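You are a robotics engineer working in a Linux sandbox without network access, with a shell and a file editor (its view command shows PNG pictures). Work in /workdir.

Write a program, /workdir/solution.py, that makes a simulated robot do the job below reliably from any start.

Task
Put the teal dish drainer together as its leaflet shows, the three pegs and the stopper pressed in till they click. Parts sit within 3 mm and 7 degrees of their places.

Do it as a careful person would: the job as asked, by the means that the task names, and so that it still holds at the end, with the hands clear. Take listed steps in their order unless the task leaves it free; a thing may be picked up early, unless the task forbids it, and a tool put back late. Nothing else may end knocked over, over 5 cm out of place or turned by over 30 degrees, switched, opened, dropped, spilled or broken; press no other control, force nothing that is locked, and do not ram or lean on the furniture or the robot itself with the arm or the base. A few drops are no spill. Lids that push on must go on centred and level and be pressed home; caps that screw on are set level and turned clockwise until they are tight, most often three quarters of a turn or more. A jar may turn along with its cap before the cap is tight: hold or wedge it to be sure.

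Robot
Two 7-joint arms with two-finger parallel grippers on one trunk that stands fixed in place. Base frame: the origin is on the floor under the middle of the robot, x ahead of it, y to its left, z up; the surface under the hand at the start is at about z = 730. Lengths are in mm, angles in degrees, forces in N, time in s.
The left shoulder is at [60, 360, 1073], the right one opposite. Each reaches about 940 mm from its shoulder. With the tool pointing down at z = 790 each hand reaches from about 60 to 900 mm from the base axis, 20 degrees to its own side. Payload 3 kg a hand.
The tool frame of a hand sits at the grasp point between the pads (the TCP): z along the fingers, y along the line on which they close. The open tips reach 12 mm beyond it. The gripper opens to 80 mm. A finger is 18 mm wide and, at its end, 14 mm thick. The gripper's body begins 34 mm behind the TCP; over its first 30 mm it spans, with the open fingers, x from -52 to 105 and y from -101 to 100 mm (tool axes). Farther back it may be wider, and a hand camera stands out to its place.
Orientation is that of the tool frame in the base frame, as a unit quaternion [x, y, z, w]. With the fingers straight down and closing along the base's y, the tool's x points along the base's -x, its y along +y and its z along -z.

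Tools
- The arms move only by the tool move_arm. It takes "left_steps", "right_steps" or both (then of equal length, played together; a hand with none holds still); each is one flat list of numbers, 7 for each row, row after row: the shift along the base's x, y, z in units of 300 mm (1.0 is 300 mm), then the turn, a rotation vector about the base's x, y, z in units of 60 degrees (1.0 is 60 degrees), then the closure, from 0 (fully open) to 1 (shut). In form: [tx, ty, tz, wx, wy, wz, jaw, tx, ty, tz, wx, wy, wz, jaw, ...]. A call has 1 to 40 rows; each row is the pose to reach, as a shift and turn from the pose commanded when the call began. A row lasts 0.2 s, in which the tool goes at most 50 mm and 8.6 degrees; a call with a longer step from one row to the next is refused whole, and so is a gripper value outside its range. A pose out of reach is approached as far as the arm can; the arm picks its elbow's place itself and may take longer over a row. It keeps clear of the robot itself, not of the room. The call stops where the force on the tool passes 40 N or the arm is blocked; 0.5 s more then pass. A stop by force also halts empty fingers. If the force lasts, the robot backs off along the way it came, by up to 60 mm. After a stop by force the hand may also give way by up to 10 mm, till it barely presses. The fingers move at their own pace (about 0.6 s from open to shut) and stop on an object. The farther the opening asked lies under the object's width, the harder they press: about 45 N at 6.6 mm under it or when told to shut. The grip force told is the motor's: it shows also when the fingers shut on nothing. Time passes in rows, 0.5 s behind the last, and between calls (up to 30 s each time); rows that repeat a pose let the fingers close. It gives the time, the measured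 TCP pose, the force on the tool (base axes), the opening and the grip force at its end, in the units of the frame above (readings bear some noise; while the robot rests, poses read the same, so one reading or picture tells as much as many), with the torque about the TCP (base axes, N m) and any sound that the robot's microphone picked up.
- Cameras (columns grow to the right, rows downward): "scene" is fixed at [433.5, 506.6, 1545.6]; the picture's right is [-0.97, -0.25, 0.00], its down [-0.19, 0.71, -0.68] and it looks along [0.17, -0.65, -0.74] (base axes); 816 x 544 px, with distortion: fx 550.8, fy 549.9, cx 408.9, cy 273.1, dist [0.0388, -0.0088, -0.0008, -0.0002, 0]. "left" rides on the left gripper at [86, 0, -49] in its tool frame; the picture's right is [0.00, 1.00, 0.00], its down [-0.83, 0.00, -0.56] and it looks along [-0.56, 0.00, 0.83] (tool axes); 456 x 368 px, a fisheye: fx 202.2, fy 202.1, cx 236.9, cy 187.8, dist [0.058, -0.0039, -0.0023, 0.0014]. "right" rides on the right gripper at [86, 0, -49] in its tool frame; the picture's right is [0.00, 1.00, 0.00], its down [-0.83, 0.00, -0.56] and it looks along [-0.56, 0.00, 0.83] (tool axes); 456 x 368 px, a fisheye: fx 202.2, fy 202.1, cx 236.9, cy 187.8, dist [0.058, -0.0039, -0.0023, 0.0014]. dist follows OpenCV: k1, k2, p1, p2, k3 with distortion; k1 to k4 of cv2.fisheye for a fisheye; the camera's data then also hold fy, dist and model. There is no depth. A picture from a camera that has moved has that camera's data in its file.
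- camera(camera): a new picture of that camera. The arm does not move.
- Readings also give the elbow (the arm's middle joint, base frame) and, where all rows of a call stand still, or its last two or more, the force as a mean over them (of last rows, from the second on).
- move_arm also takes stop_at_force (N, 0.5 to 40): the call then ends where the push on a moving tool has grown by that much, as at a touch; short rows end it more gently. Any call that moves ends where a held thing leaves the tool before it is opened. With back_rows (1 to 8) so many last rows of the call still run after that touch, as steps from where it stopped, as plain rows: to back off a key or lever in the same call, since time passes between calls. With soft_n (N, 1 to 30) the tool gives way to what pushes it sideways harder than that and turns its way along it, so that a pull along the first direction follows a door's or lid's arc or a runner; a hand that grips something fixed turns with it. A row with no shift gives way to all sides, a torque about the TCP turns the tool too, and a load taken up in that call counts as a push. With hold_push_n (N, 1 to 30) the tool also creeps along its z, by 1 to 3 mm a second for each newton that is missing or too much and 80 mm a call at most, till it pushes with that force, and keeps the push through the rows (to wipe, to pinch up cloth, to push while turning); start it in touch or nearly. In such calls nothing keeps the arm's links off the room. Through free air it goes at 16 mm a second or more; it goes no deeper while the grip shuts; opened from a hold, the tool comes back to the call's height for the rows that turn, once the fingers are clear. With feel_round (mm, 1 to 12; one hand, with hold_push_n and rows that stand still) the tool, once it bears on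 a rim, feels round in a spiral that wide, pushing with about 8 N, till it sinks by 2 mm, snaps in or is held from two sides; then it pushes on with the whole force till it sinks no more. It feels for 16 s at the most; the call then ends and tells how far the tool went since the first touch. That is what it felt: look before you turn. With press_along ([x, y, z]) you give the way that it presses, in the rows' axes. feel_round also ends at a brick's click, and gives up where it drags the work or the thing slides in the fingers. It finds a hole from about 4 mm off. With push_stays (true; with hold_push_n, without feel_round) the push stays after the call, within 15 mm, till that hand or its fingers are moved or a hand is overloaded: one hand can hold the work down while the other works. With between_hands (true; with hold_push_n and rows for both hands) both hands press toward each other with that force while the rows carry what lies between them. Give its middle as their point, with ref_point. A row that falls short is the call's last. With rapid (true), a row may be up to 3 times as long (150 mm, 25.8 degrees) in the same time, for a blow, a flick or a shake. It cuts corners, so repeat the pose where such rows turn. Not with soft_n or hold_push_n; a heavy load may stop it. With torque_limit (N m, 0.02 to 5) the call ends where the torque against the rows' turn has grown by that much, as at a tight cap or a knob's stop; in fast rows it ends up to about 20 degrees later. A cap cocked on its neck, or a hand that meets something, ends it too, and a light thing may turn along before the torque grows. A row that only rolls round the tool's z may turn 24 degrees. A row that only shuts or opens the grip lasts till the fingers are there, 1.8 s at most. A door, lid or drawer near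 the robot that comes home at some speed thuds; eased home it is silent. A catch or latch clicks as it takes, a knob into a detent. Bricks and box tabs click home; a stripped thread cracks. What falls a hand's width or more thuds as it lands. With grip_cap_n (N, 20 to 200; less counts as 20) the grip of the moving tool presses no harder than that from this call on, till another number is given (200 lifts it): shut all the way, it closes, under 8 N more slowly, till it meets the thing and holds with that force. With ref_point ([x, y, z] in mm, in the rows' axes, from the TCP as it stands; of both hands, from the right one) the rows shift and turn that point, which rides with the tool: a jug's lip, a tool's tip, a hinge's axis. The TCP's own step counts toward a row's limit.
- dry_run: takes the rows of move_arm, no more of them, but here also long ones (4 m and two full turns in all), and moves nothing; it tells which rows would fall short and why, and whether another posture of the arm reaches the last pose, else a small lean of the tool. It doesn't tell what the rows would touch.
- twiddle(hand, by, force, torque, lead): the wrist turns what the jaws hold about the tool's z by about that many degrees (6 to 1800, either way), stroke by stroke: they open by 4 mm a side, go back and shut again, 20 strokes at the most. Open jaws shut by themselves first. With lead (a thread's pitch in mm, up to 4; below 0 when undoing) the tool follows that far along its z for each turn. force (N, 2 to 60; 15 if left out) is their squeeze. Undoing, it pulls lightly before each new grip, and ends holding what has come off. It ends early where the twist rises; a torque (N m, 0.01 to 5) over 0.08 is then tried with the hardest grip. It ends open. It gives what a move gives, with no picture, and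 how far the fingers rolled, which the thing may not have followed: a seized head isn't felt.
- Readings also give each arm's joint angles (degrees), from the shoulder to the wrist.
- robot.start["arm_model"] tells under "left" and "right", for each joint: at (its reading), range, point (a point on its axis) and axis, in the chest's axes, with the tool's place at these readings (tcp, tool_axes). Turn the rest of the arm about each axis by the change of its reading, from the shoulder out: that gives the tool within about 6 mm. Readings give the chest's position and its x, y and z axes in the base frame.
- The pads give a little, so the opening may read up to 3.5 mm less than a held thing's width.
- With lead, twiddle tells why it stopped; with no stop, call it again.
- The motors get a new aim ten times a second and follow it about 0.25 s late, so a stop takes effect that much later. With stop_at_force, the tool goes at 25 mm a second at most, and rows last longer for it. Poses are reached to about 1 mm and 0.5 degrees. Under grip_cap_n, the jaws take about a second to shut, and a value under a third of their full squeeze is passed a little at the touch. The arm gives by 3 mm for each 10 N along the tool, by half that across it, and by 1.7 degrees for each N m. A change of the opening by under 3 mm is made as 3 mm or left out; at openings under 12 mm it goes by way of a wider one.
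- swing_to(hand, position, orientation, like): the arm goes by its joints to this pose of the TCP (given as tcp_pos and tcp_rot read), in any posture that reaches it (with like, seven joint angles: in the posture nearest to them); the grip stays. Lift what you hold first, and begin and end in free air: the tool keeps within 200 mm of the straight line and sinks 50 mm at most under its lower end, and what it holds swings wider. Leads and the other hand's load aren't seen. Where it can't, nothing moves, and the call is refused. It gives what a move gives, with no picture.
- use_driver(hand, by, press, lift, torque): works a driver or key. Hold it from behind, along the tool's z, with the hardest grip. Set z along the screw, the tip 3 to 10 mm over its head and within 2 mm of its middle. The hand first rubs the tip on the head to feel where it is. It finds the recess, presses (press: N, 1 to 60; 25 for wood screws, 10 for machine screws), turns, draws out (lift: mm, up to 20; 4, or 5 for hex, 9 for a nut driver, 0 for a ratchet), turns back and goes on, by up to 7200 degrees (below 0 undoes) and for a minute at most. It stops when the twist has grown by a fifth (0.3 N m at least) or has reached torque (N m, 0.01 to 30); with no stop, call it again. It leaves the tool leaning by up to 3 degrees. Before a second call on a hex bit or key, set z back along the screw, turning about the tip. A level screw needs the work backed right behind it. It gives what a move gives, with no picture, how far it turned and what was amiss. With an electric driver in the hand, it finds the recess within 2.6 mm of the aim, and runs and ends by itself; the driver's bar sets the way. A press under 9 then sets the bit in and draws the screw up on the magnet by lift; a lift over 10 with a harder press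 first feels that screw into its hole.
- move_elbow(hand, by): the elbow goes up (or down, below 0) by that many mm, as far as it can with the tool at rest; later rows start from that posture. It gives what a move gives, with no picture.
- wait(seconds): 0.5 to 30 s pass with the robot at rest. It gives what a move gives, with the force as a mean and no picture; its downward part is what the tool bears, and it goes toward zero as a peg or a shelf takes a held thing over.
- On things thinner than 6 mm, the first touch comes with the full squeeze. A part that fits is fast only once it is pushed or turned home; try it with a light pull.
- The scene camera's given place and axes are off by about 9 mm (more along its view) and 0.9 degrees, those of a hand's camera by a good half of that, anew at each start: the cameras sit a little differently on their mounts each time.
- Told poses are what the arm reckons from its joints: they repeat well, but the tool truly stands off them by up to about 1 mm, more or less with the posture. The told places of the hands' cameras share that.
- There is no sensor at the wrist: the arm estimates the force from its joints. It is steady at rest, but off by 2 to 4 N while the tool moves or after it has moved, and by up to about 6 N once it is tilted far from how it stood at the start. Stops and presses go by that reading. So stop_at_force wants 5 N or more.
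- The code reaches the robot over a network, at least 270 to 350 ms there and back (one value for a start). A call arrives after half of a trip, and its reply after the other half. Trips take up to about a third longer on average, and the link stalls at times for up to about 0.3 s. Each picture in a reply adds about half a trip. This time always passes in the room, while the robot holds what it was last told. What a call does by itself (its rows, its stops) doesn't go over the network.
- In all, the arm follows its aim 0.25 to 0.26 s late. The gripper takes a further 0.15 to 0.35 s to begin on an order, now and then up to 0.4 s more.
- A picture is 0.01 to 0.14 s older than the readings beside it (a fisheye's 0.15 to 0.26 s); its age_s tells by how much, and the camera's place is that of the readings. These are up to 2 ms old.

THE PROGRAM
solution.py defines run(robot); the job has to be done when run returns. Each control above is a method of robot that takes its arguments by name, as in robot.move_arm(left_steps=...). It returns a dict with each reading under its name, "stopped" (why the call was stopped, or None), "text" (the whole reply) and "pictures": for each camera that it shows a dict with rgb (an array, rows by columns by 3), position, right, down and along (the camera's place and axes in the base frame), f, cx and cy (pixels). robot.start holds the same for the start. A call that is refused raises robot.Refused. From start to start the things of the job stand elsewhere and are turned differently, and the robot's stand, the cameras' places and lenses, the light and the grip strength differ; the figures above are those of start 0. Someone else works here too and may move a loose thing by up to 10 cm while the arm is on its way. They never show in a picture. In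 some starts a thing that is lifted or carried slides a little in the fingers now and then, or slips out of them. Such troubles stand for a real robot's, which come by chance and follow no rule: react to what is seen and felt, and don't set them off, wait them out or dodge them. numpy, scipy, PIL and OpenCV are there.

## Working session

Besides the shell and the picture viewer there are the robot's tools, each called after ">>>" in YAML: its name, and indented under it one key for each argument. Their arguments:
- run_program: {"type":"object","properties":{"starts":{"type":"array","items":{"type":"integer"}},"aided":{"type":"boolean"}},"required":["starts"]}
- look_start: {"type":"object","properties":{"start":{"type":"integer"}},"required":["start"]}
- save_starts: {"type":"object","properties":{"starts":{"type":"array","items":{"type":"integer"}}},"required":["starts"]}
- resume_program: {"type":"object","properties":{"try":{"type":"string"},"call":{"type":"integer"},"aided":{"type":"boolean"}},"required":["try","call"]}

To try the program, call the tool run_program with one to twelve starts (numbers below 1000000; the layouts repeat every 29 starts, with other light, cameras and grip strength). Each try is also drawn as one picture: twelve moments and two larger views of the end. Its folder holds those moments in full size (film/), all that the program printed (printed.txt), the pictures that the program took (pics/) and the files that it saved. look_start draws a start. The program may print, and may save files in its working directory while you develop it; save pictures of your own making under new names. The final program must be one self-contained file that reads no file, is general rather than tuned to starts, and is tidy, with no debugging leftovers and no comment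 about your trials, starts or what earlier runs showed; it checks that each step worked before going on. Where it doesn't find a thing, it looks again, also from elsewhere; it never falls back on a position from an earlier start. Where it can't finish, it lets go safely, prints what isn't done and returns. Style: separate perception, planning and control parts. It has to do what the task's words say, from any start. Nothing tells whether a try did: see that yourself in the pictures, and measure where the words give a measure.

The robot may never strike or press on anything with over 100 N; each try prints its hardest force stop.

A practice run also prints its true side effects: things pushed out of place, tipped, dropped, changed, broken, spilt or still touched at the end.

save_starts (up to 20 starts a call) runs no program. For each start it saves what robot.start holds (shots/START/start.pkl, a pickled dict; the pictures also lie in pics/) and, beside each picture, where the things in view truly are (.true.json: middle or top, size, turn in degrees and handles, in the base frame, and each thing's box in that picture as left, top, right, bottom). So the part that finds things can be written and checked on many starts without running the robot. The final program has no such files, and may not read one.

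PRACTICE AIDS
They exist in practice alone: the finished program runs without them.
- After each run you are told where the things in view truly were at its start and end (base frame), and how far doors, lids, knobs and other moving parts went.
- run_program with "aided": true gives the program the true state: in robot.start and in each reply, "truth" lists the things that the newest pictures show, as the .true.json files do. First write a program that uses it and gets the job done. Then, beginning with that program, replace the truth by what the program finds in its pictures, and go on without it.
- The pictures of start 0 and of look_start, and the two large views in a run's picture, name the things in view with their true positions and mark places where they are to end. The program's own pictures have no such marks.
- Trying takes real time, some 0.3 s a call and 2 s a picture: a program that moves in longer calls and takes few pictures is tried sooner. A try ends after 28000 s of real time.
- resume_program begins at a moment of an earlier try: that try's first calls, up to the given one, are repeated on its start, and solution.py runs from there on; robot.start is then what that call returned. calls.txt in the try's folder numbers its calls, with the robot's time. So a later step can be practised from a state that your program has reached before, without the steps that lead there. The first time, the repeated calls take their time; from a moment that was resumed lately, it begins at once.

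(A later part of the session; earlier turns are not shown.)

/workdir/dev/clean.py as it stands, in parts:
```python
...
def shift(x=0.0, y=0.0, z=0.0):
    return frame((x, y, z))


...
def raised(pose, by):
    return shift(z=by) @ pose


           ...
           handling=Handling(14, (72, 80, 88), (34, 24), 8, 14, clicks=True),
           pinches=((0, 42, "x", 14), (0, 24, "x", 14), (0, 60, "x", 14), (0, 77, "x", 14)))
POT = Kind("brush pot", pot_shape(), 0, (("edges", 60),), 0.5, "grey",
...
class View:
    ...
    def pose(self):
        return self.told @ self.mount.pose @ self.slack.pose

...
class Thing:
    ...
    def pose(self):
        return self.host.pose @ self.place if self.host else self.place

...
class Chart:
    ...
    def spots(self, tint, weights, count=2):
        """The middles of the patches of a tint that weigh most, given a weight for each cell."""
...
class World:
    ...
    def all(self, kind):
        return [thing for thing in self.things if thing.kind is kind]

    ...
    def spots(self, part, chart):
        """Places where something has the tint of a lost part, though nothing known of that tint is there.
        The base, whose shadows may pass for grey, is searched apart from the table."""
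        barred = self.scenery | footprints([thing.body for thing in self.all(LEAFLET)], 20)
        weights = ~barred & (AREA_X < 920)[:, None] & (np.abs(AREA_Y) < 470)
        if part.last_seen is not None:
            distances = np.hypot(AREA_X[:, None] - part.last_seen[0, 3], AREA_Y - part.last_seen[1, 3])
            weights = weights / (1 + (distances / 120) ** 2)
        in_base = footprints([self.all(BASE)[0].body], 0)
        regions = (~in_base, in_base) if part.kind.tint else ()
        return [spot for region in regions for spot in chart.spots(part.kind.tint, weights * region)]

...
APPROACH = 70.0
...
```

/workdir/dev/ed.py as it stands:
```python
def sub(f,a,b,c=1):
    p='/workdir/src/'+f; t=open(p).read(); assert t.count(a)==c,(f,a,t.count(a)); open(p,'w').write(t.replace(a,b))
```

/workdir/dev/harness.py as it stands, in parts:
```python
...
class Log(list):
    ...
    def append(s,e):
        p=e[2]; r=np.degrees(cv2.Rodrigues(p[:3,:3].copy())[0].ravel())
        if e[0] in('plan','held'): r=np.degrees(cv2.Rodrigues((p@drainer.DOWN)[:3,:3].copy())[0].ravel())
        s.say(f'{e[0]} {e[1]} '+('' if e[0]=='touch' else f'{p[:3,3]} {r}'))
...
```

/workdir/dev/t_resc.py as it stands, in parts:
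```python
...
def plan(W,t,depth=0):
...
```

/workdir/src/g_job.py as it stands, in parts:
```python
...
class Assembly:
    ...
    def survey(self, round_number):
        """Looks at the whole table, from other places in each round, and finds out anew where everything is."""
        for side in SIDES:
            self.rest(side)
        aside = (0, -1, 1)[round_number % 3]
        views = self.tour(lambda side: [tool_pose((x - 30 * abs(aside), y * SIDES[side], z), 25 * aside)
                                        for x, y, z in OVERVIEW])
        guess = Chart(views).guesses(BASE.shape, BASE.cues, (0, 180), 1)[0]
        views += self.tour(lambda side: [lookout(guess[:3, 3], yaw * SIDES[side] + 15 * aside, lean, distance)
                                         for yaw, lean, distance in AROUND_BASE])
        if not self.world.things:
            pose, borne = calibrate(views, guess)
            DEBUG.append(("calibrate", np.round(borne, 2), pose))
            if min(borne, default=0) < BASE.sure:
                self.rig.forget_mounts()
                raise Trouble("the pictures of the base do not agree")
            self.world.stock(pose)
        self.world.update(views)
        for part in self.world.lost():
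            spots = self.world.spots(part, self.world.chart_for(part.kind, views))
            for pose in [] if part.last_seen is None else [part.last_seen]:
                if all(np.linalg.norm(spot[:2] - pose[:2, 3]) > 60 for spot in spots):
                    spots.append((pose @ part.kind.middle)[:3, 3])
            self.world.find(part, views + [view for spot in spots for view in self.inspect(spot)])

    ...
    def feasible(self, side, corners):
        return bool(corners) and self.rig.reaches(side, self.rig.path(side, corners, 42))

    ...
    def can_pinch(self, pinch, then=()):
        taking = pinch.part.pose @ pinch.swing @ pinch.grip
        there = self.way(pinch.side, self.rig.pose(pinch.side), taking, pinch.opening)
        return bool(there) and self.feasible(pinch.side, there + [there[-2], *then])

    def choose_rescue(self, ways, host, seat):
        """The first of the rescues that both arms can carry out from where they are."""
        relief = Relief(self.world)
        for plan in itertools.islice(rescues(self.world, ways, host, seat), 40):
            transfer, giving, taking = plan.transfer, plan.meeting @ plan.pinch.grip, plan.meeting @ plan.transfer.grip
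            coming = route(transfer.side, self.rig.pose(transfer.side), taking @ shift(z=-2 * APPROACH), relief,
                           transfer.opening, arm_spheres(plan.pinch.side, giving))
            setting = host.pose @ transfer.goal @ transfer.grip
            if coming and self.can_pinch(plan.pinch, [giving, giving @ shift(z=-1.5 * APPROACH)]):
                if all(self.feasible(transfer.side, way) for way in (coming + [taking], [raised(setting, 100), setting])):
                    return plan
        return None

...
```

```bash
cd /workdir && sed -n 1,300p src/e_plan.py
```

```text
# ======================================================================================================
# Planning: reach, clearance, routes, grasps and viewpoints
# ======================================================================================================

SIDES = {"left": 1, "right": -1}
SHOULDERS = {side: np.array([60.0, 360.0 * sign, 1073.0]) for side, sign in SIDES.items()}
UPPER_ARM, FOREARM, WRIST_OFFSET, TOOL_LENGTH = 326.0, 393.0, 88.0, 207.0
LONGEST_REACH = 712.0
ROLL_RANGE, ROLL_MIDDLE = 150.0, -45.0      # of the left hand's yaw against the arm's bearing
LEAST_BEND = 4.0                            # of the tool against the forearm, toward the trunk
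DOWN = turn("y", 180)
CAMERA = frame((86, 0, -49), np.array([[0, 1, 0], [-0.8277, 0, -0.5612], [-0.5612, 0, 0.8277]]).T)
MARGINS = (1, 2, 4, 8, 13)
SAG = 22.0                                  # room under a carried part, in case it slides in the fingers
SKYLINE = TABLE + 116                       # hands travel above every loose thing, wherever it may be by then
LOWEST_LOOK = TABLE + 150
ARM_GAP = 25.0
DRAG_OPENING = 56.0
EASY, AWKWARD = 5.0, 8.5                    # costs of a transfer
BOWL = np.vstack([-UP, ring(0.4, -0.92, count=6), ring(0.75, -0.66, count=12), ring(0.97, -0.25, count=14)])
MEETING = np.array([520.0, 0.0, 1000.0])    # where one hand passes a part to the other
APPROACH = 70.0
ASKEW = (0, -25, 25, -55, 55, -85, 85)
SKEWS = (-15, 15, -28, 28, -40, 40)


def other(side):
    return "left" if side == "right" else "right"


def tool_pose(position, yaw=0.0, lean=0.0):
    """The hand pointing down with its camera behind it; a lean swings the fingers forward."""
    return level(*position, yaw) @ turn("y", -lean) @ DOWN


def rest_pose(side):
    return tool_pose((450, 430 * SIDES[side], 1050))


def wrist_of(side, pose):
    """The wrist's centre, in the posture that brings it nearest to the shoulder."""
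    axis = pose[:3, 2]
    flange = pose[:3, 3] - TOOL_LENGTH * axis
    inward = SHOULDERS[side] - flange
    return flange + WRIST_OFFSET * unit(inward - (inward @ axis) * axis)


def elbow_of(side, wrist):
    """The elbow, in the posture that has it on top."""
    length, line = np.linalg.norm(wrist - SHOULDERS[side]), unit(wrist - SHOULDERS[side])
    along = min(UPPER_ARM, (length ** 2 + UPPER_ARM ** 2 - FOREARM ** 2) / (2 * length))
    return SHOULDERS[side] + along * line + np.sqrt(UPPER_ARM ** 2 - along ** 2) * unit(UP - line[2] * line)


def heading(side, pose):
    """The hand's yaw, counted so that the last joint has no stop between two reachable headings."""
    x, y = (pose[:3, 3] - SHOULDERS[side])[:2]
    middle = np.degrees(np.arctan2(y, x)) + ROLL_MIDDLE * SIDES[side]
    upright = (pose @ DOWN)[:3, :3]
    yaw = np.degrees(np.arctan2(upright[1, 0] - upright[0, 1], upright[0, 0] + upright[1, 1]))
    return middle + wrap(yaw - middle), abs(wrap(yaw - middle))


def strain(side, pose):
    """How near the arm is to its limits: 0 at ease, 1 for each limit that it is at, infinite beyond one."""
    wrist = wrist_of(side, pose)
    stretch = np.linalg.norm(wrist - SHOULDERS[side])
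    if not 240 < stretch < LONGEST_REACH or (twist := heading(side, pose)[1]) > ROLL_RANGE:
        return np.inf
    aside = unit(np.cross(UP, wrist - SHOULDERS[side]))
    inward = np.cross(aside, unit(wrist - elbow_of(side, wrist)))
    bend, sideways = np.degrees(np.arcsin(np.clip([inward, aside] @ pose[:3, 2], -1, 1)))
    bend += max(0, abs(sideways) - 30)
    spare = np.array([(LONGEST_REACH - stretch) / 40, (ROLL_RANGE - twist) / 30, (bend - LEAST_BEND) / 12])
    return np.maximum(0, 1 - spare).sum() if spare.min() >= 0 else np.inf


def forearm_spheres(side, pose):
    """Centres and radii of spheres that enclose the wrist, the lobe on its inner side, and the forearm."""
    wrist = wrist_of(side, pose)
    elbow = elbow_of(side, wrist)
    lobe = wrist + 80 * SIDES[side] * unit(np.cross(pose[:3, 2], wrist - SHOULDERS[side]))
    centres = np.vstack([lobe, lobe + 90 * unit(elbow - wrist), np.linspace(wrist, elbow, 5)])
    return centres, np.array([60, 50, 65, 65, 70, 75, 75])


def arm_spheres(side, pose):
    """Centres and radii of spheres that enclose the hand and the forearm."""
    hand = np.array([(0, -30, -15, 38), (0, 30, -15, 38), (95, 0, -65, 32), (-35, 0, -63, 28), (0, -50, -137, 58),
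                     (0, 50, -137, 58), (0, 0, -TOOL_LENGTH, 75)] + [(0, y, -73, 48) for y in (-70, -25, 25, 70)])
    centres, radii = forearm_spheres(side, pose)
    return np.vstack([carry(pose, hand[:, :3]), centres]), np.append(hand[:, 3], radii)


def arm_gap(spheres, others):
    distances = np.linalg.norm(spheres[0][:, None] - others[0], axis=2)
    return (distances - spheres[1][:, None] - others[1]).min()


@cache
def hand_points(opening):
    """Points on the fingers, and on the rest of the hand."""
    return np.vstack([Solid(corners).skin(2.5) for corners in hand_solids(opening)[0]]), palm_points()


@cache
def palm_points():
    return np.vstack([Solid(corners).skin(7.0) for corners in hand_solids(0)[1]])


class Relief:
    """The height of everything on the table, in cells of a millimetre."""
    ORIGIN, SIZE = np.array([250, -750]), np.array([950, 1400])

    def __init__(self, world, without=()):
        heights = np.zeros(self.SIZE, np.float32)
        clutter = np.kron(ndimage.maximum_filter(world.clutter, 5), np.ones((int(CELL), int(CELL))))
        x, y = (np.array([AREA_X[0], AREA_Y[0]]) - self.ORIGIN).astype(int)
        heights[x:x + clutter.shape[0], y:y + clutter.shape[1]] = clutter
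        heights += TABLE
        for shape, pose in world.bodies(without):
            for solid in (solid.at(pose) for solid in shape.solids):
                low, high = self.cells(solid.corners.min(0)), self.cells(solid.corners.max(0))
                cells = grid(np.arange(low[0], high[0] + 1), np.arange(low[1], high[1] + 1))
                under, top = solid.span(cells + self.ORIGIN)
                np.maximum.at(heights, tuple(cells[top >= under].T), top[top >= under].astype(np.float32))
        self.grown = {}
        for smaller, margin in itertools.pairwise((0,) + MARGINS):
            disc = cv2.getStructuringElement(cv2.MORPH_ELLIPSE, (2 * (margin - smaller) + 1,) * 2)
            heights = self.grown[margin] = cv2.dilate(heights, disc)

    def cells(self, points):
        return np.clip(np.round(points[..., :2] - self.ORIGIN).astype(int), 0, self.SIZE - 1)

    def room(self, points, headroom):
        """The widest of the margins that the points keep to all sides; 0 if they keep none."""
        cells, lowest = tuple(self.cells(points).T), points[:, 2] - headroom
        return next((margin for margin in MARGINS[::-1] if (lowest > self.grown[margin][cells]).all()), 0)

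    def spares_forearm(self, side, pose):
        centres, radii = forearm_spheres(side, pose)
        return self.room((centres[:, None] + radii[:, None, None] * BOWL).reshape(-1, 3), 8) == MARGINS[-1]

    def crowding(self, pose, opening):
        """A cost for how tightly the hand fits at a pose, and on the way straight down to it."""
        fingers, rest = hand_points(round(opening))
        finger_room = self.room(carry(pose, fingers), 1.0)
        palm_room = finger_room and self.room(carry(pose, rest), 4.0)
        return 3 / finger_room + 12 / palm_room if palm_room >= 4 else np.inf


def glide(side, start, goal, stride=45.0):
    """The poses on a straight move, a row apart, turning the way that the last joint allows."""
    yaws = heading(side, start)[0], heading(side, goal)[0]
    first, last = (turn("z", -yaw) @ pose for yaw, pose in zip(yaws, (start, goal)))
    swing = rotation_between(first, last)
    count = int(max(gap(start, goal) / stride, (abs(yaws[1] - yaws[0]) + np.linalg.norm(swing)) / 7.5)) + 1
    poses = []
    for share in np.arange(1, count + 1) / count:
        pose = turn("z", np.interp(share, (0, 1), yaws)) @ turn(swing, share * np.linalg.norm(swing)) @ first
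        poses.append(frame(start[:3, 3] + share * (goal - start)[:3, 3], pose[:3, :3]))
    return poses


def route(side, start, goal, relief, opening, other_arm, load=None):
    """Corners of a way that goes straight up from the start, across clear of everything, and straight down
    to the goal; None if there is none. `load` holds the points of a carried part, in the tool frame."""
    hand = np.vstack(hand_points(round(opening)))[::3]
    everything = hand if load is None else np.vstack([hand, load])

    def free(corners):
        if any(carry(pose, everything)[:, 2].min() < SKYLINE for pose in corners):
            return False
        if not all(np.isfinite(strain(side, pose)) for pose in corners[1:]):
            return False
        for pose in [corners[0]] + [p for pair in itertools.pairwise(corners) for p in glide(side, *pair, 15)]:
            if relief.room(carry(pose, hand), 15) < 8 or arm_gap(arm_spheres(side, pose), other_arm) < ARM_GAP:
                return False
            if load is not None and relief.room(carry(pose, load), SAG) < 8:
                return False
            stretch = np.linalg.norm(wrist_of(side, pose) - SHOULDERS[side])
            if stretch > LONGEST_REACH + 3 or not relief.spares_forearm(side, pose):
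                return False
        return True

    def drawn_in(pose, by):
        return frame(by * unit((SHOULDERS[side] - pose[:3, 3]) * [1, 1, 0])) @ pose

    ends = start[2, 3], goal[2, 3]
    for detour in (0, 80, 160):
        for z in np.arange(min(ends), max(*ends, 1010) + 20, 15):
            first, last = at_height(start, max(z, ends[0])), at_height(goal, max(z, ends[1]))
            corners = [first, drawn_in(first, detour), drawn_in(last, detour), last] if detour else [first, last]
            if free(corners):
                return corners + [goal]
    return None


@dataclass
class Transfer:
    """One way to take a part and to put it into a seat."""
    cost: float
    side: str
    part: Thing
    grip: np.ndarray        # the tool's pose in the part's frame
    opening: float
    goal: np.ndarray        # the part's place in its new host: the seat, or the seat turned round


@dataclass
class Pinch:
    """One way to pick a part up as it lies."""
    cost: float
    side: str
    part: Thing
    grip: np.ndarray
    opening: float
    width: float
    swing: np.ndarray       # how the closing fingers turn the part square to themselves, in its frame
    lands: bool = False     # whether the fingertips go on down to what the part lies on


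@dataclass
class Rescue:
    """One way to pick up a fallen part, and to pass it to the other hand for a transfer."""
    pinch: Pinch
    meeting: np.ndarray     # the part's pose while it is passed
    transfer: Transfer


@dataclass
class Drag:
    """One way to slide a part under the fingertips. Its footing is a level frame under its middle."""
    cost: float
    side: str
    part: Thing
    footing: np.ndarray     # in the part's frame
    touch: np.ndarray       # the tool's pose on the footing
    opening: float
    goal: np.ndarray        # of the footing


def grips(kind, leans):
    """The ways to hold a kind of part, each with a cost."""
    handling = kind.handling
    for spin, lean in grid(np.arange(0, 360, kind.period or 15), leans):
        for (rank, height), offset in itertools.product(enumerate(handling.heights), handling.offsets):
            dip = FINGERTIP * (np.cos(np.radians(lean)) - 1) + 9 * abs(np.sin(np.radians(lean)))
            yield 0.5 * rank + abs(lean) / 12 + abs(offset) / 25, tool_pose((offset, 0, height + dip), spin, lean)


class Judge:
    """Rates poses of the hands over one relief, and remembers its ratings."""

    def __init__(self, relief):
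        self.relief, self.known = relief, {}

    def cost(self, side, pose, opening):
        key = side, opening, (pose.round(2) + 0.0).tobytes()
            cost = strain(side, pose)
            if np.isfinite(cost):
                cost += strain(side, raised(pose, 70)) + self.relief.crowding(pose, opening)
            if np.isfinite(cost) and not self.relief.spares_forearm(side, pose):
                cost = np.inf
            self.known[key] = cost

    def takings(self, kind, pose, leans):
        """The feasible ways to take a part that stands at a pose: cost, side, grip and opening."""
        for (cost, grip), side in itertools.product(grips(kind, leans), SIDES):
            tool = pose @ grip
            if np.isinf(strain(side, tool)):
                continue
            crowding, opening = min((self.cost(side, tool, opening) + 0.6 * rank, opening)
                                    for rank, opening in enumerate(kind.handling.openings))
            if np.isfinite(crowding):
                yield cost + crowding + max(0, -tool[1, 3] * SIDES[side]) / 100, side, grip, opening

    def setting(self, side, kind, grip, seat, yaw_before):
        """The best turn about its z axis for a held part to go into a seat: the cost, and that turn."""
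        ways = []
        for spin in np.arange(0, 360, 180 if kind.period else 15):
            tool = seat @ turn("z", spin) @ grip
            cost = self.cost(side, tool, kind.handling.width + 1)
            ways.append((cost + abs(heading(side, tool)[0] - yaw_before) / 150 if np.isfinite(cost) else cost, spin))
        return min(ways)


def transfers(world, parts, host, seat):
    """The ways to bring one of the parts into a seat: easy upright ones first, then the others by their cost."""
    judge, found = Judge(Relief(world)), []
    cleared = Judge(Relief(world, parts)) if parts[0].stray else judge
    for leans, limit in (((0,), EASY), ((-10, 10, -20, 20, -30, 30), np.inf)):
        for part in parts:
            for cost, side, grip, opening in judge.takings(part.kind, part.pose, leans):
                yaw = heading(side, part.pose @ grip)[0]
                more, spin = cleared.setting(side, part.kind, grip, host.pose @ seat, yaw)
                found.append(Transfer(cost + more, side, part, grip, opening, seat @ turn("z", spin)))
        found.sort(key=lambda transfer: transfer.cost)
```

```bash
cd /workdir && sed -n 300,560p src/e_plan.py; cat dev/harness.py; cat dev/sol_dev.py; cat dev/drops_029.txt
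```

```text
        found.sort(key=lambda transfer: transfer.cost)
        while found and found[0].cost < limit:
            yield found.pop(0)


def pinch_frames(kind, pose, skews):
    """The grips that close more or less level across a part that lies at a pose: cost, grip, width and swing."""
    up, spins = pose[2, :3], np.arange(0, 360 if kind.period else 180, kind.period or 15)
    for x, z, axis, width in kind.pinches:
        for spin, way in itertools.product(spins if x or axis != "z" else (0,), (-1, 1)):
            turned = turn("z", spin)
            point, closing = carry(turned, (x, 0, z)), way * turned[:3, "xyz".index(axis)]
            if abs(up @ closing) > 0.4:
                continue
            down = unit((up @ closing) * closing - up)
            upright = frame(point, np.column_stack([np.cross(closing, down), closing, down]))
            for lean, skew in itertools.product((0, -15, 15, -30, 30, -45, 45), skews):
                cost = 8 * abs(up @ closing) + abs(lean) / 15 + abs(skew) / 8
                yield cost, upright @ turn("y", lean), width, frame(point) @ turn(up, skew) @ frame(-point)


def pinchings(judge, cleared, part, pose, skews=(0,)):
    """The feasible ways to pinch a part that lies at a pose. `cleared` judges without the part, as the fingers
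    also need room to close. Fingers that come askew turn the part as they close, which needs room too."""
    def free(tool, opening, headroom):
        return cleared.relief.room(carry(tool, hand_points(opening)[0]), headroom)

    for cost, deepest, width, swing in pinch_frames(part.kind, pose, skews):
        askew = not np.allclose(swing, np.eye(4))
        if askew and not cleared.relief.room(carry(pose @ swing, part.kind.shape.skin), -3):
            continue
        for side, gape in itertools.product(SIDES, (36, 24) if askew else (22, 12, 6)):
            opening, best = min(80, width + gape), None
            for back in np.arange(11.5, -0.1, -1 if width > 10 else -0.5):
                grip = deepest @ shift(z=-back)
                tool = pose @ swing @ grip
                if np.isinf(more := judge.cost(side, tool, opening)):
                    break
                lands = not free(tool, opening, 3)
                if not free(tool, width, 1 if lands else 3):
                    break
                way = Pinch(cost + more + back / 2 + 10 / gape, side, part, grip, opening, width, swing, lands)
                best = way if not best or way.cost < best.cost else best
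            if best:
                yield best


def pinches(world, part):
    """The ways to pick a free-lying part up, the best first."""
    judge, cleared = Judge(Relief(world)), Judge(Relief(world, [part]))
    ways = list(pinchings(judge, cleared, part, part.pose)) or list(pinchings(judge, cleared, part, part.pose, SKEWS))
    ways += [Pinch(cost, side, part, grip, opening, part.kind.handling.width, np.eye(4))
             for cost, side, grip, opening in judge.takings(part.kind, part.pose, (0, -20, 20))]
    return sorted(ways, key=lambda way: way.cost)


def hands_clear(grip, opening, other_grip, other_opening):
    """Whether two hands can come to their grips on one part, and leave them."""
    hand, points = hand_shape(round(opening)), np.vstack(hand_points(round(other_opening)))
    return not any(hand.touches(carry(shift(z=back) @ inverse(grip) @ other_grip @ shift(z=-other_back), points), 3)
                   for back, other_back in ((0, 0), (0, 15), (0, 35), (15, 0), (35, 0)))


def meetings(side, grip, other_grip):
    """The part's poses at which one hand can pass it to the other, each from its own side: cost and pose."""
    inward = unit(grip[:3, 2] - other_grip[:3, 2])
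    middle = -grip[:3, 2] - other_grip[:3, 2] + 0.2 * grip[:3, 0]
    top = unit(middle - (middle @ inward) * inward)
    across = -SIDES[side] * inward
    axes = np.array([np.cross(across, top), across, top])
    for yaw, roll in itertools.product((0, -30, 30), (0, -30, 30)):
        pose = frame(MEETING) @ turn("z", yaw) @ turn("y", roll) @ frame(axes=axes)
        tools = {side: pose @ grip, other(side): pose @ other_grip}
        cost = sum(strain(hand, tool) + heading(hand, tool)[1] / 100 for hand, tool in tools.items())
        if np.isfinite(cost) and arm_gap(*(forearm_spheres(*pair) for pair in tools.items())) > ARM_GAP:
            yield cost + (abs(yaw) + abs(roll)) / 100, pose


def rescues(world, ways, host, seat):
    """The ways to follow one of the ways to pinch a part with a transfer by the other hand."""
    cleared = Judge(Relief(world, [way.part for way in ways[:1]]))
    for pinch in ways[:60]:
        kind, taker, found = pinch.part.kind, other(pinch.side), []
        for cost, grip in grips(kind, (0,)):
            more, spin = cleared.setting(taker, kind, grip, host.pose @ seat, 0)
            for opening in kind.handling.openings if np.isfinite(more) else ():
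                if hands_clear(pinch.grip, pinch.width + 10, grip, opening):
                    goal = seat @ turn("z", spin)
                    transfer = Transfer(cost + more - opening / 10, taker, pinch.part, grip, opening, goal)
                    found += [(transfer.cost + strained, Rescue(pinch, meeting, transfer))
                              for strained, meeting in meetings(pinch.side, pinch.grip, grip)]
                    break
        yield from (rescue for _, rescue in sorted(found, key=lambda pair: pair[0])[:3])


def can_be_brought(world, part, host, seat):
    """Whether a part, were it in the world too, could be brought into a seat by one hand or by both."""
    world = copy.copy(world)
    world.things = world.things + [part]
    return any(transfers(world, [part], host, seat)) or any(rescues(world, pinches(world, part), host, seat))


def thumbs(world, part):
    """The ways to set the shut fingertips on top of a part, the best first: side and the tool's pose in its frame."""
    judge, ways = Judge(Relief(world, [part])), []
    for side, spin in itertools.product(SIDES, range(0, 360, 15)):
        touch = tool_pose((0, 0, part.kind.height + FINGERTIP), spin)
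        tool = part.pose @ touch
        cost = judge.cost(side, tool, 0) + heading(side, tool)[1] / 200 + gap(tool, rest_pose(side)) / 300
        ways.append((cost, side, touch))
    return [(side, touch) for cost, side, touch in sorted(ways, key=lambda way: way[0]) if np.isfinite(cost)]


def free_spots(world, side, part, grip, stance):
    """Poses at which a held part can be set down on the table, tilted as in `stance`, the roomiest first."""
    judge, kind, tipped = Judge(Relief(world, [part])), part.kind, frame(axes=stance[:3, :3])
    points = np.vstack([kind.shape.corners, carry(grip @ shift(z=1.5), hand_points(80)[0])])
    tipped[:3, 3] = -np.append((tipped @ kind.middle)[:2, 3], carry(tipped, points)[:, 2].min())
    heights = judge.relief.grown[1]
    room = np.minimum(ndimage.distance_transform_edt(heights < TABLE + 40),
                      ndimage.distance_transform_edt(heights < TABLE + 3) + 50).clip(max=135)
    places = grid(np.arange(420, 760, 30), np.arange(-400, 401, 32))
    for x, y in sorted(places, key=lambda at: np.hypot(at[0] - 550, at[1]) / 12 - room[tuple(judge.relief.cells(at))]):
        for yaw in range(0, 360, 45):
            pose = level(x, y, TABLE, yaw) @ tipped
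            if judge.relief.room(carry(pose, kind.shape.skin) + UP, 0) == MARGINS[-1]:
                if judge.cost(side, pose @ grip, 80) < 5:
                    yield pose


def slide(start, goal, stride):
    """The level poses on a straight slide from one to another."""
    yaw = wrap(yaw_of(goal) - yaw_of(start))
    count = int((gap(start, goal) + 1.5 * abs(yaw)) / stride) + 1
    return [frame(share * (goal - start)[:3, 3]) @ start @ turn("z", share * yaw)
            for share in np.arange(1, count + 1) / count]


def touches(footing, half_length, top, turning):
    """The ways to set the fingertips on a part that lies along a footing's x axis: cost, side, the tool's pose
    on the footing, and opening. Open fingers in line with the part can turn it; shut ones reach farther."""
    ways = [(abs(lean) / 25 + abs(offset) / 25, side, offset, spin, lean, DRAG_OPENING)
            for side, offset, spin, lean in itertools.product(SIDES, (0, -30, 30), (-90, 90), range(-35, 36, 7))
            if abs(offset) + 42 < half_length]
    for side, offset, askew in itertools.product(() if turning else SIDES, (0, -35, 35, -65, 65), ASKEW):
        x, y = carry(inverse(footing), SHOULDERS[side])[:2]
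        spin = np.degrees(np.arctan2(-y, offset - x)) + askew
        for lean in (14, 26, -14, -26, -35, -43) if abs(offset) + 10 < half_length else ():
            cost = 1 + abs(lean) / 25 + abs(offset) / 40 + abs(askew) / 50
            ways.append((cost, side, offset, spin + 180 * (lean < 0), lean, 0))
    for cost, side, offset, spin, lean, opening in sorted(ways):
        tip = shift(-9 * np.sign(lean), 0, -FINGERTIP)
        yield cost, side, tool_pose((offset, 0, top), spin, lean) @ tip, opening


class Dragging:
    """Plans how to slide a low part to where a hand can take it easily. One that would roll goes lengthways."""
    STEP, TURN, FARTHEST = 20.0, 15.0, 7.0
    MOVES = [(x, y, 0) for x in (-1, 0, 1) for y in (-1, 0, 1) if x or y] + [(0, 0, -1), (0, 0, 1)]

    def __init__(self, world, part):
        self.part, self.judge = part, Judge(Relief(world, [part]))
        skin, lying_down = part.kind.shape.skin, abs(part.pose[2, 2]) < 0.7 and part.kind not in (RAIL, DIVIDER)
        along = part.pose[:2, 2 if lying_down else 0]
        self.start = level(*(part.pose @ part.kind.middle)[:2, 3], TABLE, np.degrees(np.arctan2(*along[::-1])))
        self.lie = inverse(self.start) @ part.pose
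        self.points = carry(self.lie, skin)
        self.size = self.points[:, 0].max(), self.points[np.hypot(*self.points[:, :2].T) < 12, 2].max(initial=0)
        self.moves = [(-1, 0, 0), (1, 0, 0)] if lying_down and not part.kind.period else self.MOVES

    def footing(self, node):
        return self.start @ level(self.STEP * node[0], self.STEP * node[1], 0, self.TURN * node[2])

    def room(self, footing):
        on_table = 380 < footing[0, 3] < 950 and abs(footing[1, 3]) < 420
        return self.judge.relief.room(carry(footing, self.points), -3) if on_table else 0

    def ease(self, footing):
        """The least cost of taking the part up from there."""
        judge, pose = self.judge, footing @ self.lie
        costs = [way[0] for way in judge.takings(self.part.kind, pose, (0,))]
        return min(costs or [way.cost for way in pinchings(judge, judge, self.part, pose)], default=np.inf)

    def stretch(self, start, goal):
        """The ways to make one straight slide."""
        way = slide(start, goal, 14)
        if min(map(self.room, way)) >= min(4, max(1, self.room(start))):
            for cost, side, touch, opening in touches(start, *self.size, abs(wrap(yaw_of(goal) - yaw_of(start))) > 1):
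                costs = (self.judge.cost(side, footing @ touch, opening) for footing in [start] + way[::-1])
                if all(map(np.isfinite, costs)):
                    cost += self.judge.cost(side, start @ touch, opening)
                    yield Drag(cost, side, self.part, inverse(self.lie), touch, opening, goal)

    def search(self):
        """The cheapest way over a lattice of footings: its cost, and its footings after the first."""
        best, frontier, done = (np.inf, []), [(0, [(0, 0, 0)])], set()
        while frontier and frontier[0][0] < min(self.FARTHEST, best[0] - 3):
            cost, nodes = heapq.heappop(frontier)
            footing = self.footing(nodes[-1])
            if nodes[-1] in done or len(nodes) > 1 and not any(self.stretch(self.footing(nodes[-2]), footing)):
                continue
            done.add(nodes[-1])
            if len(nodes) > 1 and self.room(footing) >= 8 and (total := cost + 2 * self.ease(footing)) < best[0]:
                best = total, [self.footing(node) for node in nodes[1:]]
            for move in self.moves:
                price = 0.3 * np.hypot(*move[:2]) + 0.6 * abs(move[2]) + 1 / max(self.room(footing), 1)
                heapq.heappush(frontier, (cost + price, nodes + [tuple(np.add(nodes[-1], move))]))
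        return best


def drags(world, parts):
    """The ways to make the first stretch of the easiest slide of one of the parts, the best first."""
    planners = [Dragging(world, part) for part in parts if part.top < TABLE + 60]
    for (_, footings), planner in sorted(((each.search(), each) for each in planners), key=lambda pair: pair[0][0]):
        for goal in footings[::-1]:
            if ways := sorted(planner.stretch(planner.start, goal), key=lambda drag: drag.cost):
                return ways
    return []


def aimed(target, yaw, lean, distance, below_axis=0.0):
    """The tool's pose at which its camera has the target that far off, some degrees under its axis."""
    camera = tool_pose((0, 0, 0), yaw, lean) @ CAMERA
    sight = (camera @ turn("x", -below_axis))[:3, 2]
    return tool_pose(np.asarray(target) - distance * sight - camera[:3, 3], yaw, lean)


def lookout(target, yaw, lean, distance):
    """A pose aimed at a target, raised if need be so that the hand stays clear of whatever stands there."""
    pose = aimed(target, yaw, lean, distance)
    return at_height(pose, max(pose[2, 3], LOWEST_LOOK))


def viewpoints(side, kind, pose, holder, world, relief):
    """Poses from which a hand's camera sees a part from the side while the other hand, at the pose
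    `holder`, holds it. The best come first."""
    middle = carry(pose, (0, 0, 0.4 * kind.height))
    blockers = [(hand_shape(round(kind.handling.width)), holder)] + world.bodies()
    other_arm, found = arm_spheres(other(side), holder), []
    tilts = (8, -12), (25, -2)
    for yaw, (lean, below_axis), distance in itertools.product(range(0, 360, 15), tilts, (270, 320, 380)):
        tool = aimed(middle, yaw, lean, distance, below_axis)
        cost = strain(side, tool)
        if np.isinf(cost) or arm_gap(arm_spheres(side, tool), other_arm) < ARM_GAP + 10:
            continue
        if relief.room(carry(tool, np.vstack(hand_points(80))), 20) == MARGINS[-1]:
            eye = (tool @ CAMERA)[:3, 3]
            points = carry(pose, kind.shape.shown(carry(inverse(pose), eye))[:, :3])
            seen = 1 - hidden(eye, points, blockers, 1).mean()
            sideways = min(0.85, abs(unit((eye - middle)[:2]) @ holder[:2, 1]))
            found.append((cost + distance / 100 - 4 * seen - 6 * sideways, tool))
    return [tool for _, tool in sorted(found, key=lambda pair: pair[0])]


"""dev wrapper: records all replies (for offline replay) and prints DEBUG entries to dbg.txt"""
import sys,pickle,traceback,time,glob,resource; sys.path.insert(0,'/workdir/dev')
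import numpy as np, cv2, drainer
cv2.setNumThreads(1)
np.set_printoptions(precision=1,suppress=True,linewidth=200)
class Log(list):
    def __init__(s,out): s.out=out; s.n=0; s.t=0
    def append(s,e):
        p=e[2]; r=np.degrees(cv2.Rodrigues(p[:3,:3].copy())[0].ravel())
        if e[0] in('plan','held'): r=np.degrees(cv2.Rodrigues((p@drainer.DOWN)[:3,:3].copy())[0].ravel())
        s.say(f'{e[0]} {e[1]} '+('' if e[0]=='touch' else f'{p[:3,3]} {r}'))
    def say(s,t): print(f'{s.n:4} {s.t:5.0f}s {t}'.replace('np.float64','').replace('np.int64',''),file=s.out,flush=True)
class Rec:
    def __init__(s,robot,log): s.r=robot; s.start=robot.start; s.Refused=robot.Refused; s.f=open('rec.pkl','wb'); s.log=log; pickle.dump(('start',{},dict(robot.start,pictures=None)),s.f)
    def __getattr__(s,name):
        def call(**kw):
            s.log.n+=1; snapshot(s.log.n)
            try: o=getattr(s.r,name)(**kw)
            except s.Refused as e: pickle.dump((name,kw,str(e)),s.f); s.log.say(f'REFUSED {name} {e}'); raise
            k=dict(o); k['pictures']={c:dict(p,rgb=cv2.imencode('.png',p['rgb'])[1]) for c,p in (o.get('pictures') or {}).items()}
            pickle.dump((name,kw,k),s.f); s.f.flush(); note(s.log,name,kw,o); return o
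        return call
def note(log,name,kw,o):
    log.t=o.get('time_s',log.t)
    if o.get('heard'): log.say('heard '+str(o['heard']))
    if o.get('stopped') and 'as much as was asked' not in o['stopped']: log.say('STOP '+o['stopped'][:150])
    if name=='dry_run' and 'every row is in' not in o['text']: log.say('DRY '+o['text'][:200])
ASM=[]; SN=[]
def snapshot(n):
    if not ASM: return
    A=ASM[0]; W=A.world; T=W.things; l=A.load
    if not SN: SN.extend([open('snap.pkl','wb'),None])
    c=W.clutter.astype(np.uint16); same=SN[1] is not None and (c==SN[1]).all(); SN[1]=c
    pickle.dump(dict(n=n,things=[(t.kind.name,t.place,T.index(t.host) if t.host else None,t.seat) for t in T],clutter=None if same else c,
        mounts={h:m.pose for h,m in A.rig.mounts.items()},load=l and (l.side,T.index(l.part),l.grip)),SN[0]); SN[0].flush()
def droppers(log,plan):
    """plan: {(kind name, nth take of that kind): share of the carry at which the jaws open}"""
    import collections; D=drainer; count=collections.Counter(); take=D.Assembly.take; travel=D.Assembly.travel; armed=[]
    def take2(s,side,part,*a,**k):
        take(s,side,part,*a,**k); count[part.kind.name]+=1; armed[:]=[plan[key] for key in [(part.kind.name,count[part.kind.name])] if key in plan]
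    def travel2(s,side,goal):
        if not(armed and s.load and s.load.side==side): return travel(s,side,goal)
        share=armed.pop(); rig=s.rig; c=s.way(side,rig.pose(side),goal,rig.width(side),s.load)
        if share<0: c=[D.raised(rig.pose(side),-share)]*3; share=0
        rig.move(side,c[:1],30); P=rig.path(side,c[1:-1],30); n=max(1,round(share*len(P)))
        if share>1: rig.move(side,c[1:-1],30); P=rig.path(side,[D.raised(c[-1],(2-share)*(c[-2]-c[-1])[2,3])],8); n=len(P)
        if n>2: rig.play(side,P[:n-2])
        rig.openings[side]=min(80,rig.width(side)+12); rig.play(side,(P[max(0,n-2):n]+[P[n-1]]*4)); rig.jaws(side,0)
        log.say(f'NOTE DROPPED {s.load.part.kind.name} at {rig.pose(side)[:3,3]}'); raise D.Trouble('it was dropped for a test')
    D.Assembly.take=take2; D.Assembly.travel=travel2
def run(robot):
    import os,json
    init=drainer.Assembly.__init__
    def init2(s,r): init(s,r); ASM.append(s)
    drainer.Assembly.__init__=init2
    log=drainer.DEBUG=Log(open('dbg.txt','w'))
    P=eval(open('/workdir/dev/drops.txt').read()).get(int(os.getcwd().split('start')[-1]))
    if P: droppers(log,P); drainer.STEPS=[drainer.STEPS[k] for k in P.get('steps',range(7))]; drainer.ROUNDS=P.get('rounds',7)
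    def pr(*a): print(f'{log.n} {log.t:.0f}s',*a); log.say('PRINT '+' '.join(map(str,a)))
    drainer.print=pr
    try: drainer.run(Rec(robot,log))
    except Exception: log.say(traceback.format_exc()); print(traceback.format_exc()[-500:])
    log.say(f'cpu {time.process_time():.0f} mem {resource.getrusage(0).ru_maxrss//1024}')
class Done(BaseException): pass
def records(run):
    f=open(run+'/rec.pkl','rb')
    while True:
        try: yield pickle.load(f)
        except EOFError: return
class Replay:
    class Refused(Exception): pass
    def __init__(s,run,log,until=1e9): s.L=list(records(run)); s.start=s.L[0][2]; s.log=log; s.until=until
    def __getattr__(s,name):
        def call(**kw):
            s.log.n+=1
            if s.log.n>=len(s.L) or s.log.n>s.until: raise Done()
            n,k,o=s.L[s.log.n]
            if n!=name: print('DIVERGED',s.log.n,n,name); raise Done()
            if isinstance(o,str): raise s.Refused(o)
            o=dict(o,pictures={c:dict(p,rgb=cv2.imdecode(p['rgb'],1)) for c,p in o['pictures'].items()}); note(s.log,name,kw,o); return o
        return call
def replay(run,until=1e9,out=sys.stdout):
    log=drainer.DEBUG=Log(out); A=drainer.Assembly(Replay(run,log,until))
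    try: A.run()
    except Done: pass
    return A
import os, sys
os.environ['OMP_NUM_THREADS'] = os.environ['OPENBLAS_NUM_THREADS'] = '1'
sys.path.insert(0, '/workdir/dev')
from harness import run
{310: {'steps': [1, 2, 3, 4, 5, 6], 'rounds': 10, ('rail', 1): -5, ('divider', 2): -1, ('peg', 1): -60, ('partition', 1): -1}, 311: {'steps': [1, 2, 3, 4, 5, 6], 'rounds': 10, ('divider', 1): -1, ('divider', 6): 0.15, ('peg', 3): 0, ('cutlery cup', 1): -20}, 312: {'steps': [1, 2, 3, 4, 5, 6], 'rounds': 10, ('divider', 3): -30, ('peg', 2): -1, ('brush pot', 1): 0, ('partition', 1): 0.3}, 313: {'steps': [1, 2, 3, 4, 5, 6], 'rounds': 10, ('rail', 2): 0, ('divider', 4): 1.9, ('partition', 1): -60}, 314: {'steps': [1, 2, 3, 4, 5, 6], 'rounds': 10, ('divider', 1): 0, ('peg', 1): 0.3, ('cutlery cup', 1): 0.5}, 315: {'steps': [1, 2, 3, 4, 5, 6], 'rounds': 10, ('divider', 2): 0.5, ('peg', 2): 1.9, ('brush pot', 1): 1.9}, 316: {'steps': [1, 2, 3, 4, 5, 6], 'rounds': 10, ('rail', 1): 0.5, ('divider', 5): -1, ('partition', 1): 1.9}, 317: {'steps': [1, 2, 3, 4, 5, 6], 'rounds': 10, ('divider', 3): 1.0, ('peg', 3): 0.7, ('cutlery cup', 1): 1.9}, 318: {'steps': [1, 2, 3, 4, 5, 6], 'rounds': 10, ('divider', 1): -60, ('divider', 5): 0, ('peg', 1): 0, ('partition', 1): 0}}
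```

```bash
cd /workdir && cat dev/ed.py && cat > /tmp/e1.py <<'EOF'
from ed import sub
sub('b_models.py','''pinches=((0, 42, "x", 14), (0, 24, "x", 14), (0, 60, "x", 14), (0, 77, "x", 14)))''',
'''pinches=((0, 42, "x", 14), (0, 24, "x", 14), (0, 60, "x", 14), (0, 77, "x", 14), (0, 7, "x", 10)))''')
sub('g_job.py','''            if coming and self.can_pinch(plan.pinch, [giving, giving @ shift(z=-1.5 * APPROACH)]):
                if all(self.feasible(transfer.side, way) for way in (coming + [taking], [raised(setting, 100), setting])):
                    return plan
''','''            if not (coming and self.can_pinch(plan.pinch, [giving, giving @ shift(z=-1.5 * APPROACH)])):
                continue
            if all(self.feasible(transfer.side, way) for way in (coming + [taking], [raised(setting, 100), setting])):
                return plan
''')
sub('g_job.py','''            for pose in [] if part.last_seen is None else [part.last_seen]:
                if all(np.linalg.norm(spot[:2] - pose[:2, 3]) > 60 for spot in spots):
                    spots.append((pose @ part.kind.middle)[:3, 3])
''','''            if part.last_seen is not None:
                last_spot = (part.last_seen @ part.kind.middle)[:3, 3]
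                if all(np.linalg.norm((spot - last_spot)[:2]) > 60 for spot in spots):
                    spots.append(last_spot)
''')
EOF
./py /tmp/e1.py && python3 build.py && awk 'length>120{print FILENAME": "FNR}' dev/clean.py; cat dev/t_all.py; cat dev/fcase.py; cat dev/summ.py
```

```text
def sub(f,a,b,c=1):
    p='/workdir/src/'+f; t=open(p).read(); assert t.count(a)==c,(f,a,t.count(a)); open(p,'w').write(t.replace(a,b))
"""World.find on every recorded case: [runs...]"""
from fcase import *
import glob,os
runs=[os.path.basename(r) for p in sys.argv[2:] for r in sorted(glob.glob(f'/workdir/runs/{p}*'))]
kinds=sys.argv[1].split(',')
for run in runs:
    if not os.path.exists(f'/workdir/runs/{run}/snap.pkl'): continue
    seen=set()
    for c in cases(run):
        if kinds!=['all'] and c[4] not in kinds: continue
        W,V,t,T=load(*c)
        key=(c[4],frozenset(T))
        if t is None or key in seen: continue
        seen.add(key); drainer.DEBUG=D=[]; t.lose(); t0=time.time(); W.find(t,V)
        mid=carry(t.pose,(0,0,t.kind.height/2)); tr=min(T,key=lambda e:np.linalg.norm(mid-e[0]),default=None)
        b=[e[1] for e in D if e[0].startswith('NOTE find')][0]
        print(run[:3],run[-3:],c[3],c[4][:4],len(V),'MISSING' if t.missing else f'{mid.round()} {tilt_of(t.pose):.0f}','true',tr and (tr[0],tr[1]),b,f'{time.time()-t0:.0f}s',flush=True)
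"""cases for World.find: every recorded call of find with its views, world and truth"""
from t_find import *
def cases(run):
    P=PM(run); L=open(P.run+'/dbg.txt').read().split('\n'); last=0; first=None; begin=0
    for l in L:
        m=re.match(r' *(\d+) +(\d+)s (.*)',l)
        if not m: continue
        if m[3].startswith('base ['): last=int(m[1]); first=first or last
        if m[3].startswith('NOTE find'): yield P,first,last,int(m[1]),m[3][10:m[3].index(' [')]
def load(P,first,last,n,name):
    W,_=P.world(n); W.scenery=ndimage.binary_dilation(P.world(first+1)[0].clutter>0,iterations=6)
    ns=P.looks(0,last)[-18:]
    while ns[1]-ns[0]>5 or ns[2]-ns[1]>5 or ns[3]-ns[2]>5: ns=ns[1:]
    ns=ns+P.looks(last+1,n); V=[P.view(k) for k in ns]
    T={(tuple(x['centre']),x['tilt'],x['yaw']) for k in ns for x in P.L[k][2].get('truth') or [] if x['name']==NAMES[name]}
    part=[t for t in W.things if t.kind.name==name and (t.place is NOWHERE or t.stray)]
    return W,V,part[0] if part else None,T
def case(run,n):
    return load(*[c for c in cases(run) if c[3]==n][0])
import sys,re,glob
for d in sorted(glob.glob(f'/workdir/runs/{sys.argv[1]}_start*')):
    if len(sys.argv)>2 and d.split('start')[1] not in sys.argv[2:]: continue
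    out=''; A=None; L=open(d+'/dbg.txt').read().split('\n')
    for l in L:
        m=re.match(r' *(\d+) +(\d+)s (.*)',l)
        if not m: continue
        n,t,r=m.groups()
        if r.startswith('plan'):
            k=re.findall(r"'(.*?)', '(.*?)', \(?([-\d.]+)",r)[0]; out+=f' |{n} {k[0][:3]} {k[1][0]}{k[2]}'
        elif r.startswith('touch'): out+=(' p' if "'p'" in r else ' t')+re.findall(r'-?\d+\.\d*',r)[0]
        elif r.startswith('dheld'):
            A=(A or [])+[r]
            if len(A)==3:
                v=[float(x.split()[1])-d for x,d in zip(A,(0,.05,.25))]; k=v.index(max(v))
                if k: out+=f' SLID{k}@{n}({v[0]},'+re.sub(' +',' ',A[k][6:A[k].index(']')+1])+')'
                elif v[0]<.55 and 'sto' not in out[-30:]: out+=f' weak{v[0]}'
                A=None
        elif r.startswith('placed'):
            v=[float(x) for x in re.findall(r'-?\d+\.\d*',r)]
            if v[0]<.6 or max(map(abs,v[1:3]))>1.5 or abs(v[3])>2 or max(map(abs,v[4:]))>2: out+=' '+re.sub(' +',' ',r)
        elif r.startswith('track'):
            s=float(re.findall(r'\d\.\d+',r)[0]); v=[float(x) for x in re.findall(r'-?\d+\.\d*',r)][1:]
            if s<.55 or max(map(abs,v[:2]))>2: out+=f' @{n}'+re.sub(' +',' ',r[5:r.index(']')+1])
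        elif r.startswith(('PRINT','STOP','REFUSED','Traceback','cpu','NOTE')): out+=f' @{n} '+r[:90]
        elif r.startswith('heard') and 'snap' not in r: out+=f' @{n} '+r
    print(d.split('/')[-1],out,'\n')
```

```bash
cd /workdir && ls dev/ && cat dev/drops_028.txt; echo; rm -rf src_v8; cp -r src src_v8; df -h /workdir | tail -1; du -sh runs
```

```text
__pycache__
calls.py
cam.py
clean.py
crop.py
drainer.py
drainer_old.py
drops.txt
drops_024.txt
drops_027.txt
drops_029.txt
ed.py
ex.py
fcase.py
fitdev.py
gbase.py
harness.py
inhand.py
joints.py
mkworlds.py
parfit.py
ph.py
pm.py
probes.py
sheet.py
slips.py
sol_dev.py
summ.py
t_all.py
t_conf.py
t_fall.py
t_find.py
t_find2.py
t_held.py
t_obs.py
t_plan.py
t_reg.py
t_reg2.py
t_resc.py
t_stop.py
t_world.py
tools.py
top.py
tr.py
v_fall.py
v_spots.py
v_world.py
verdict.py
zoom.py

/dev/vda        252G  8.8G   73G  11% /
7.1G	runscat: dev/drops_028.txt: No such file or directory
```

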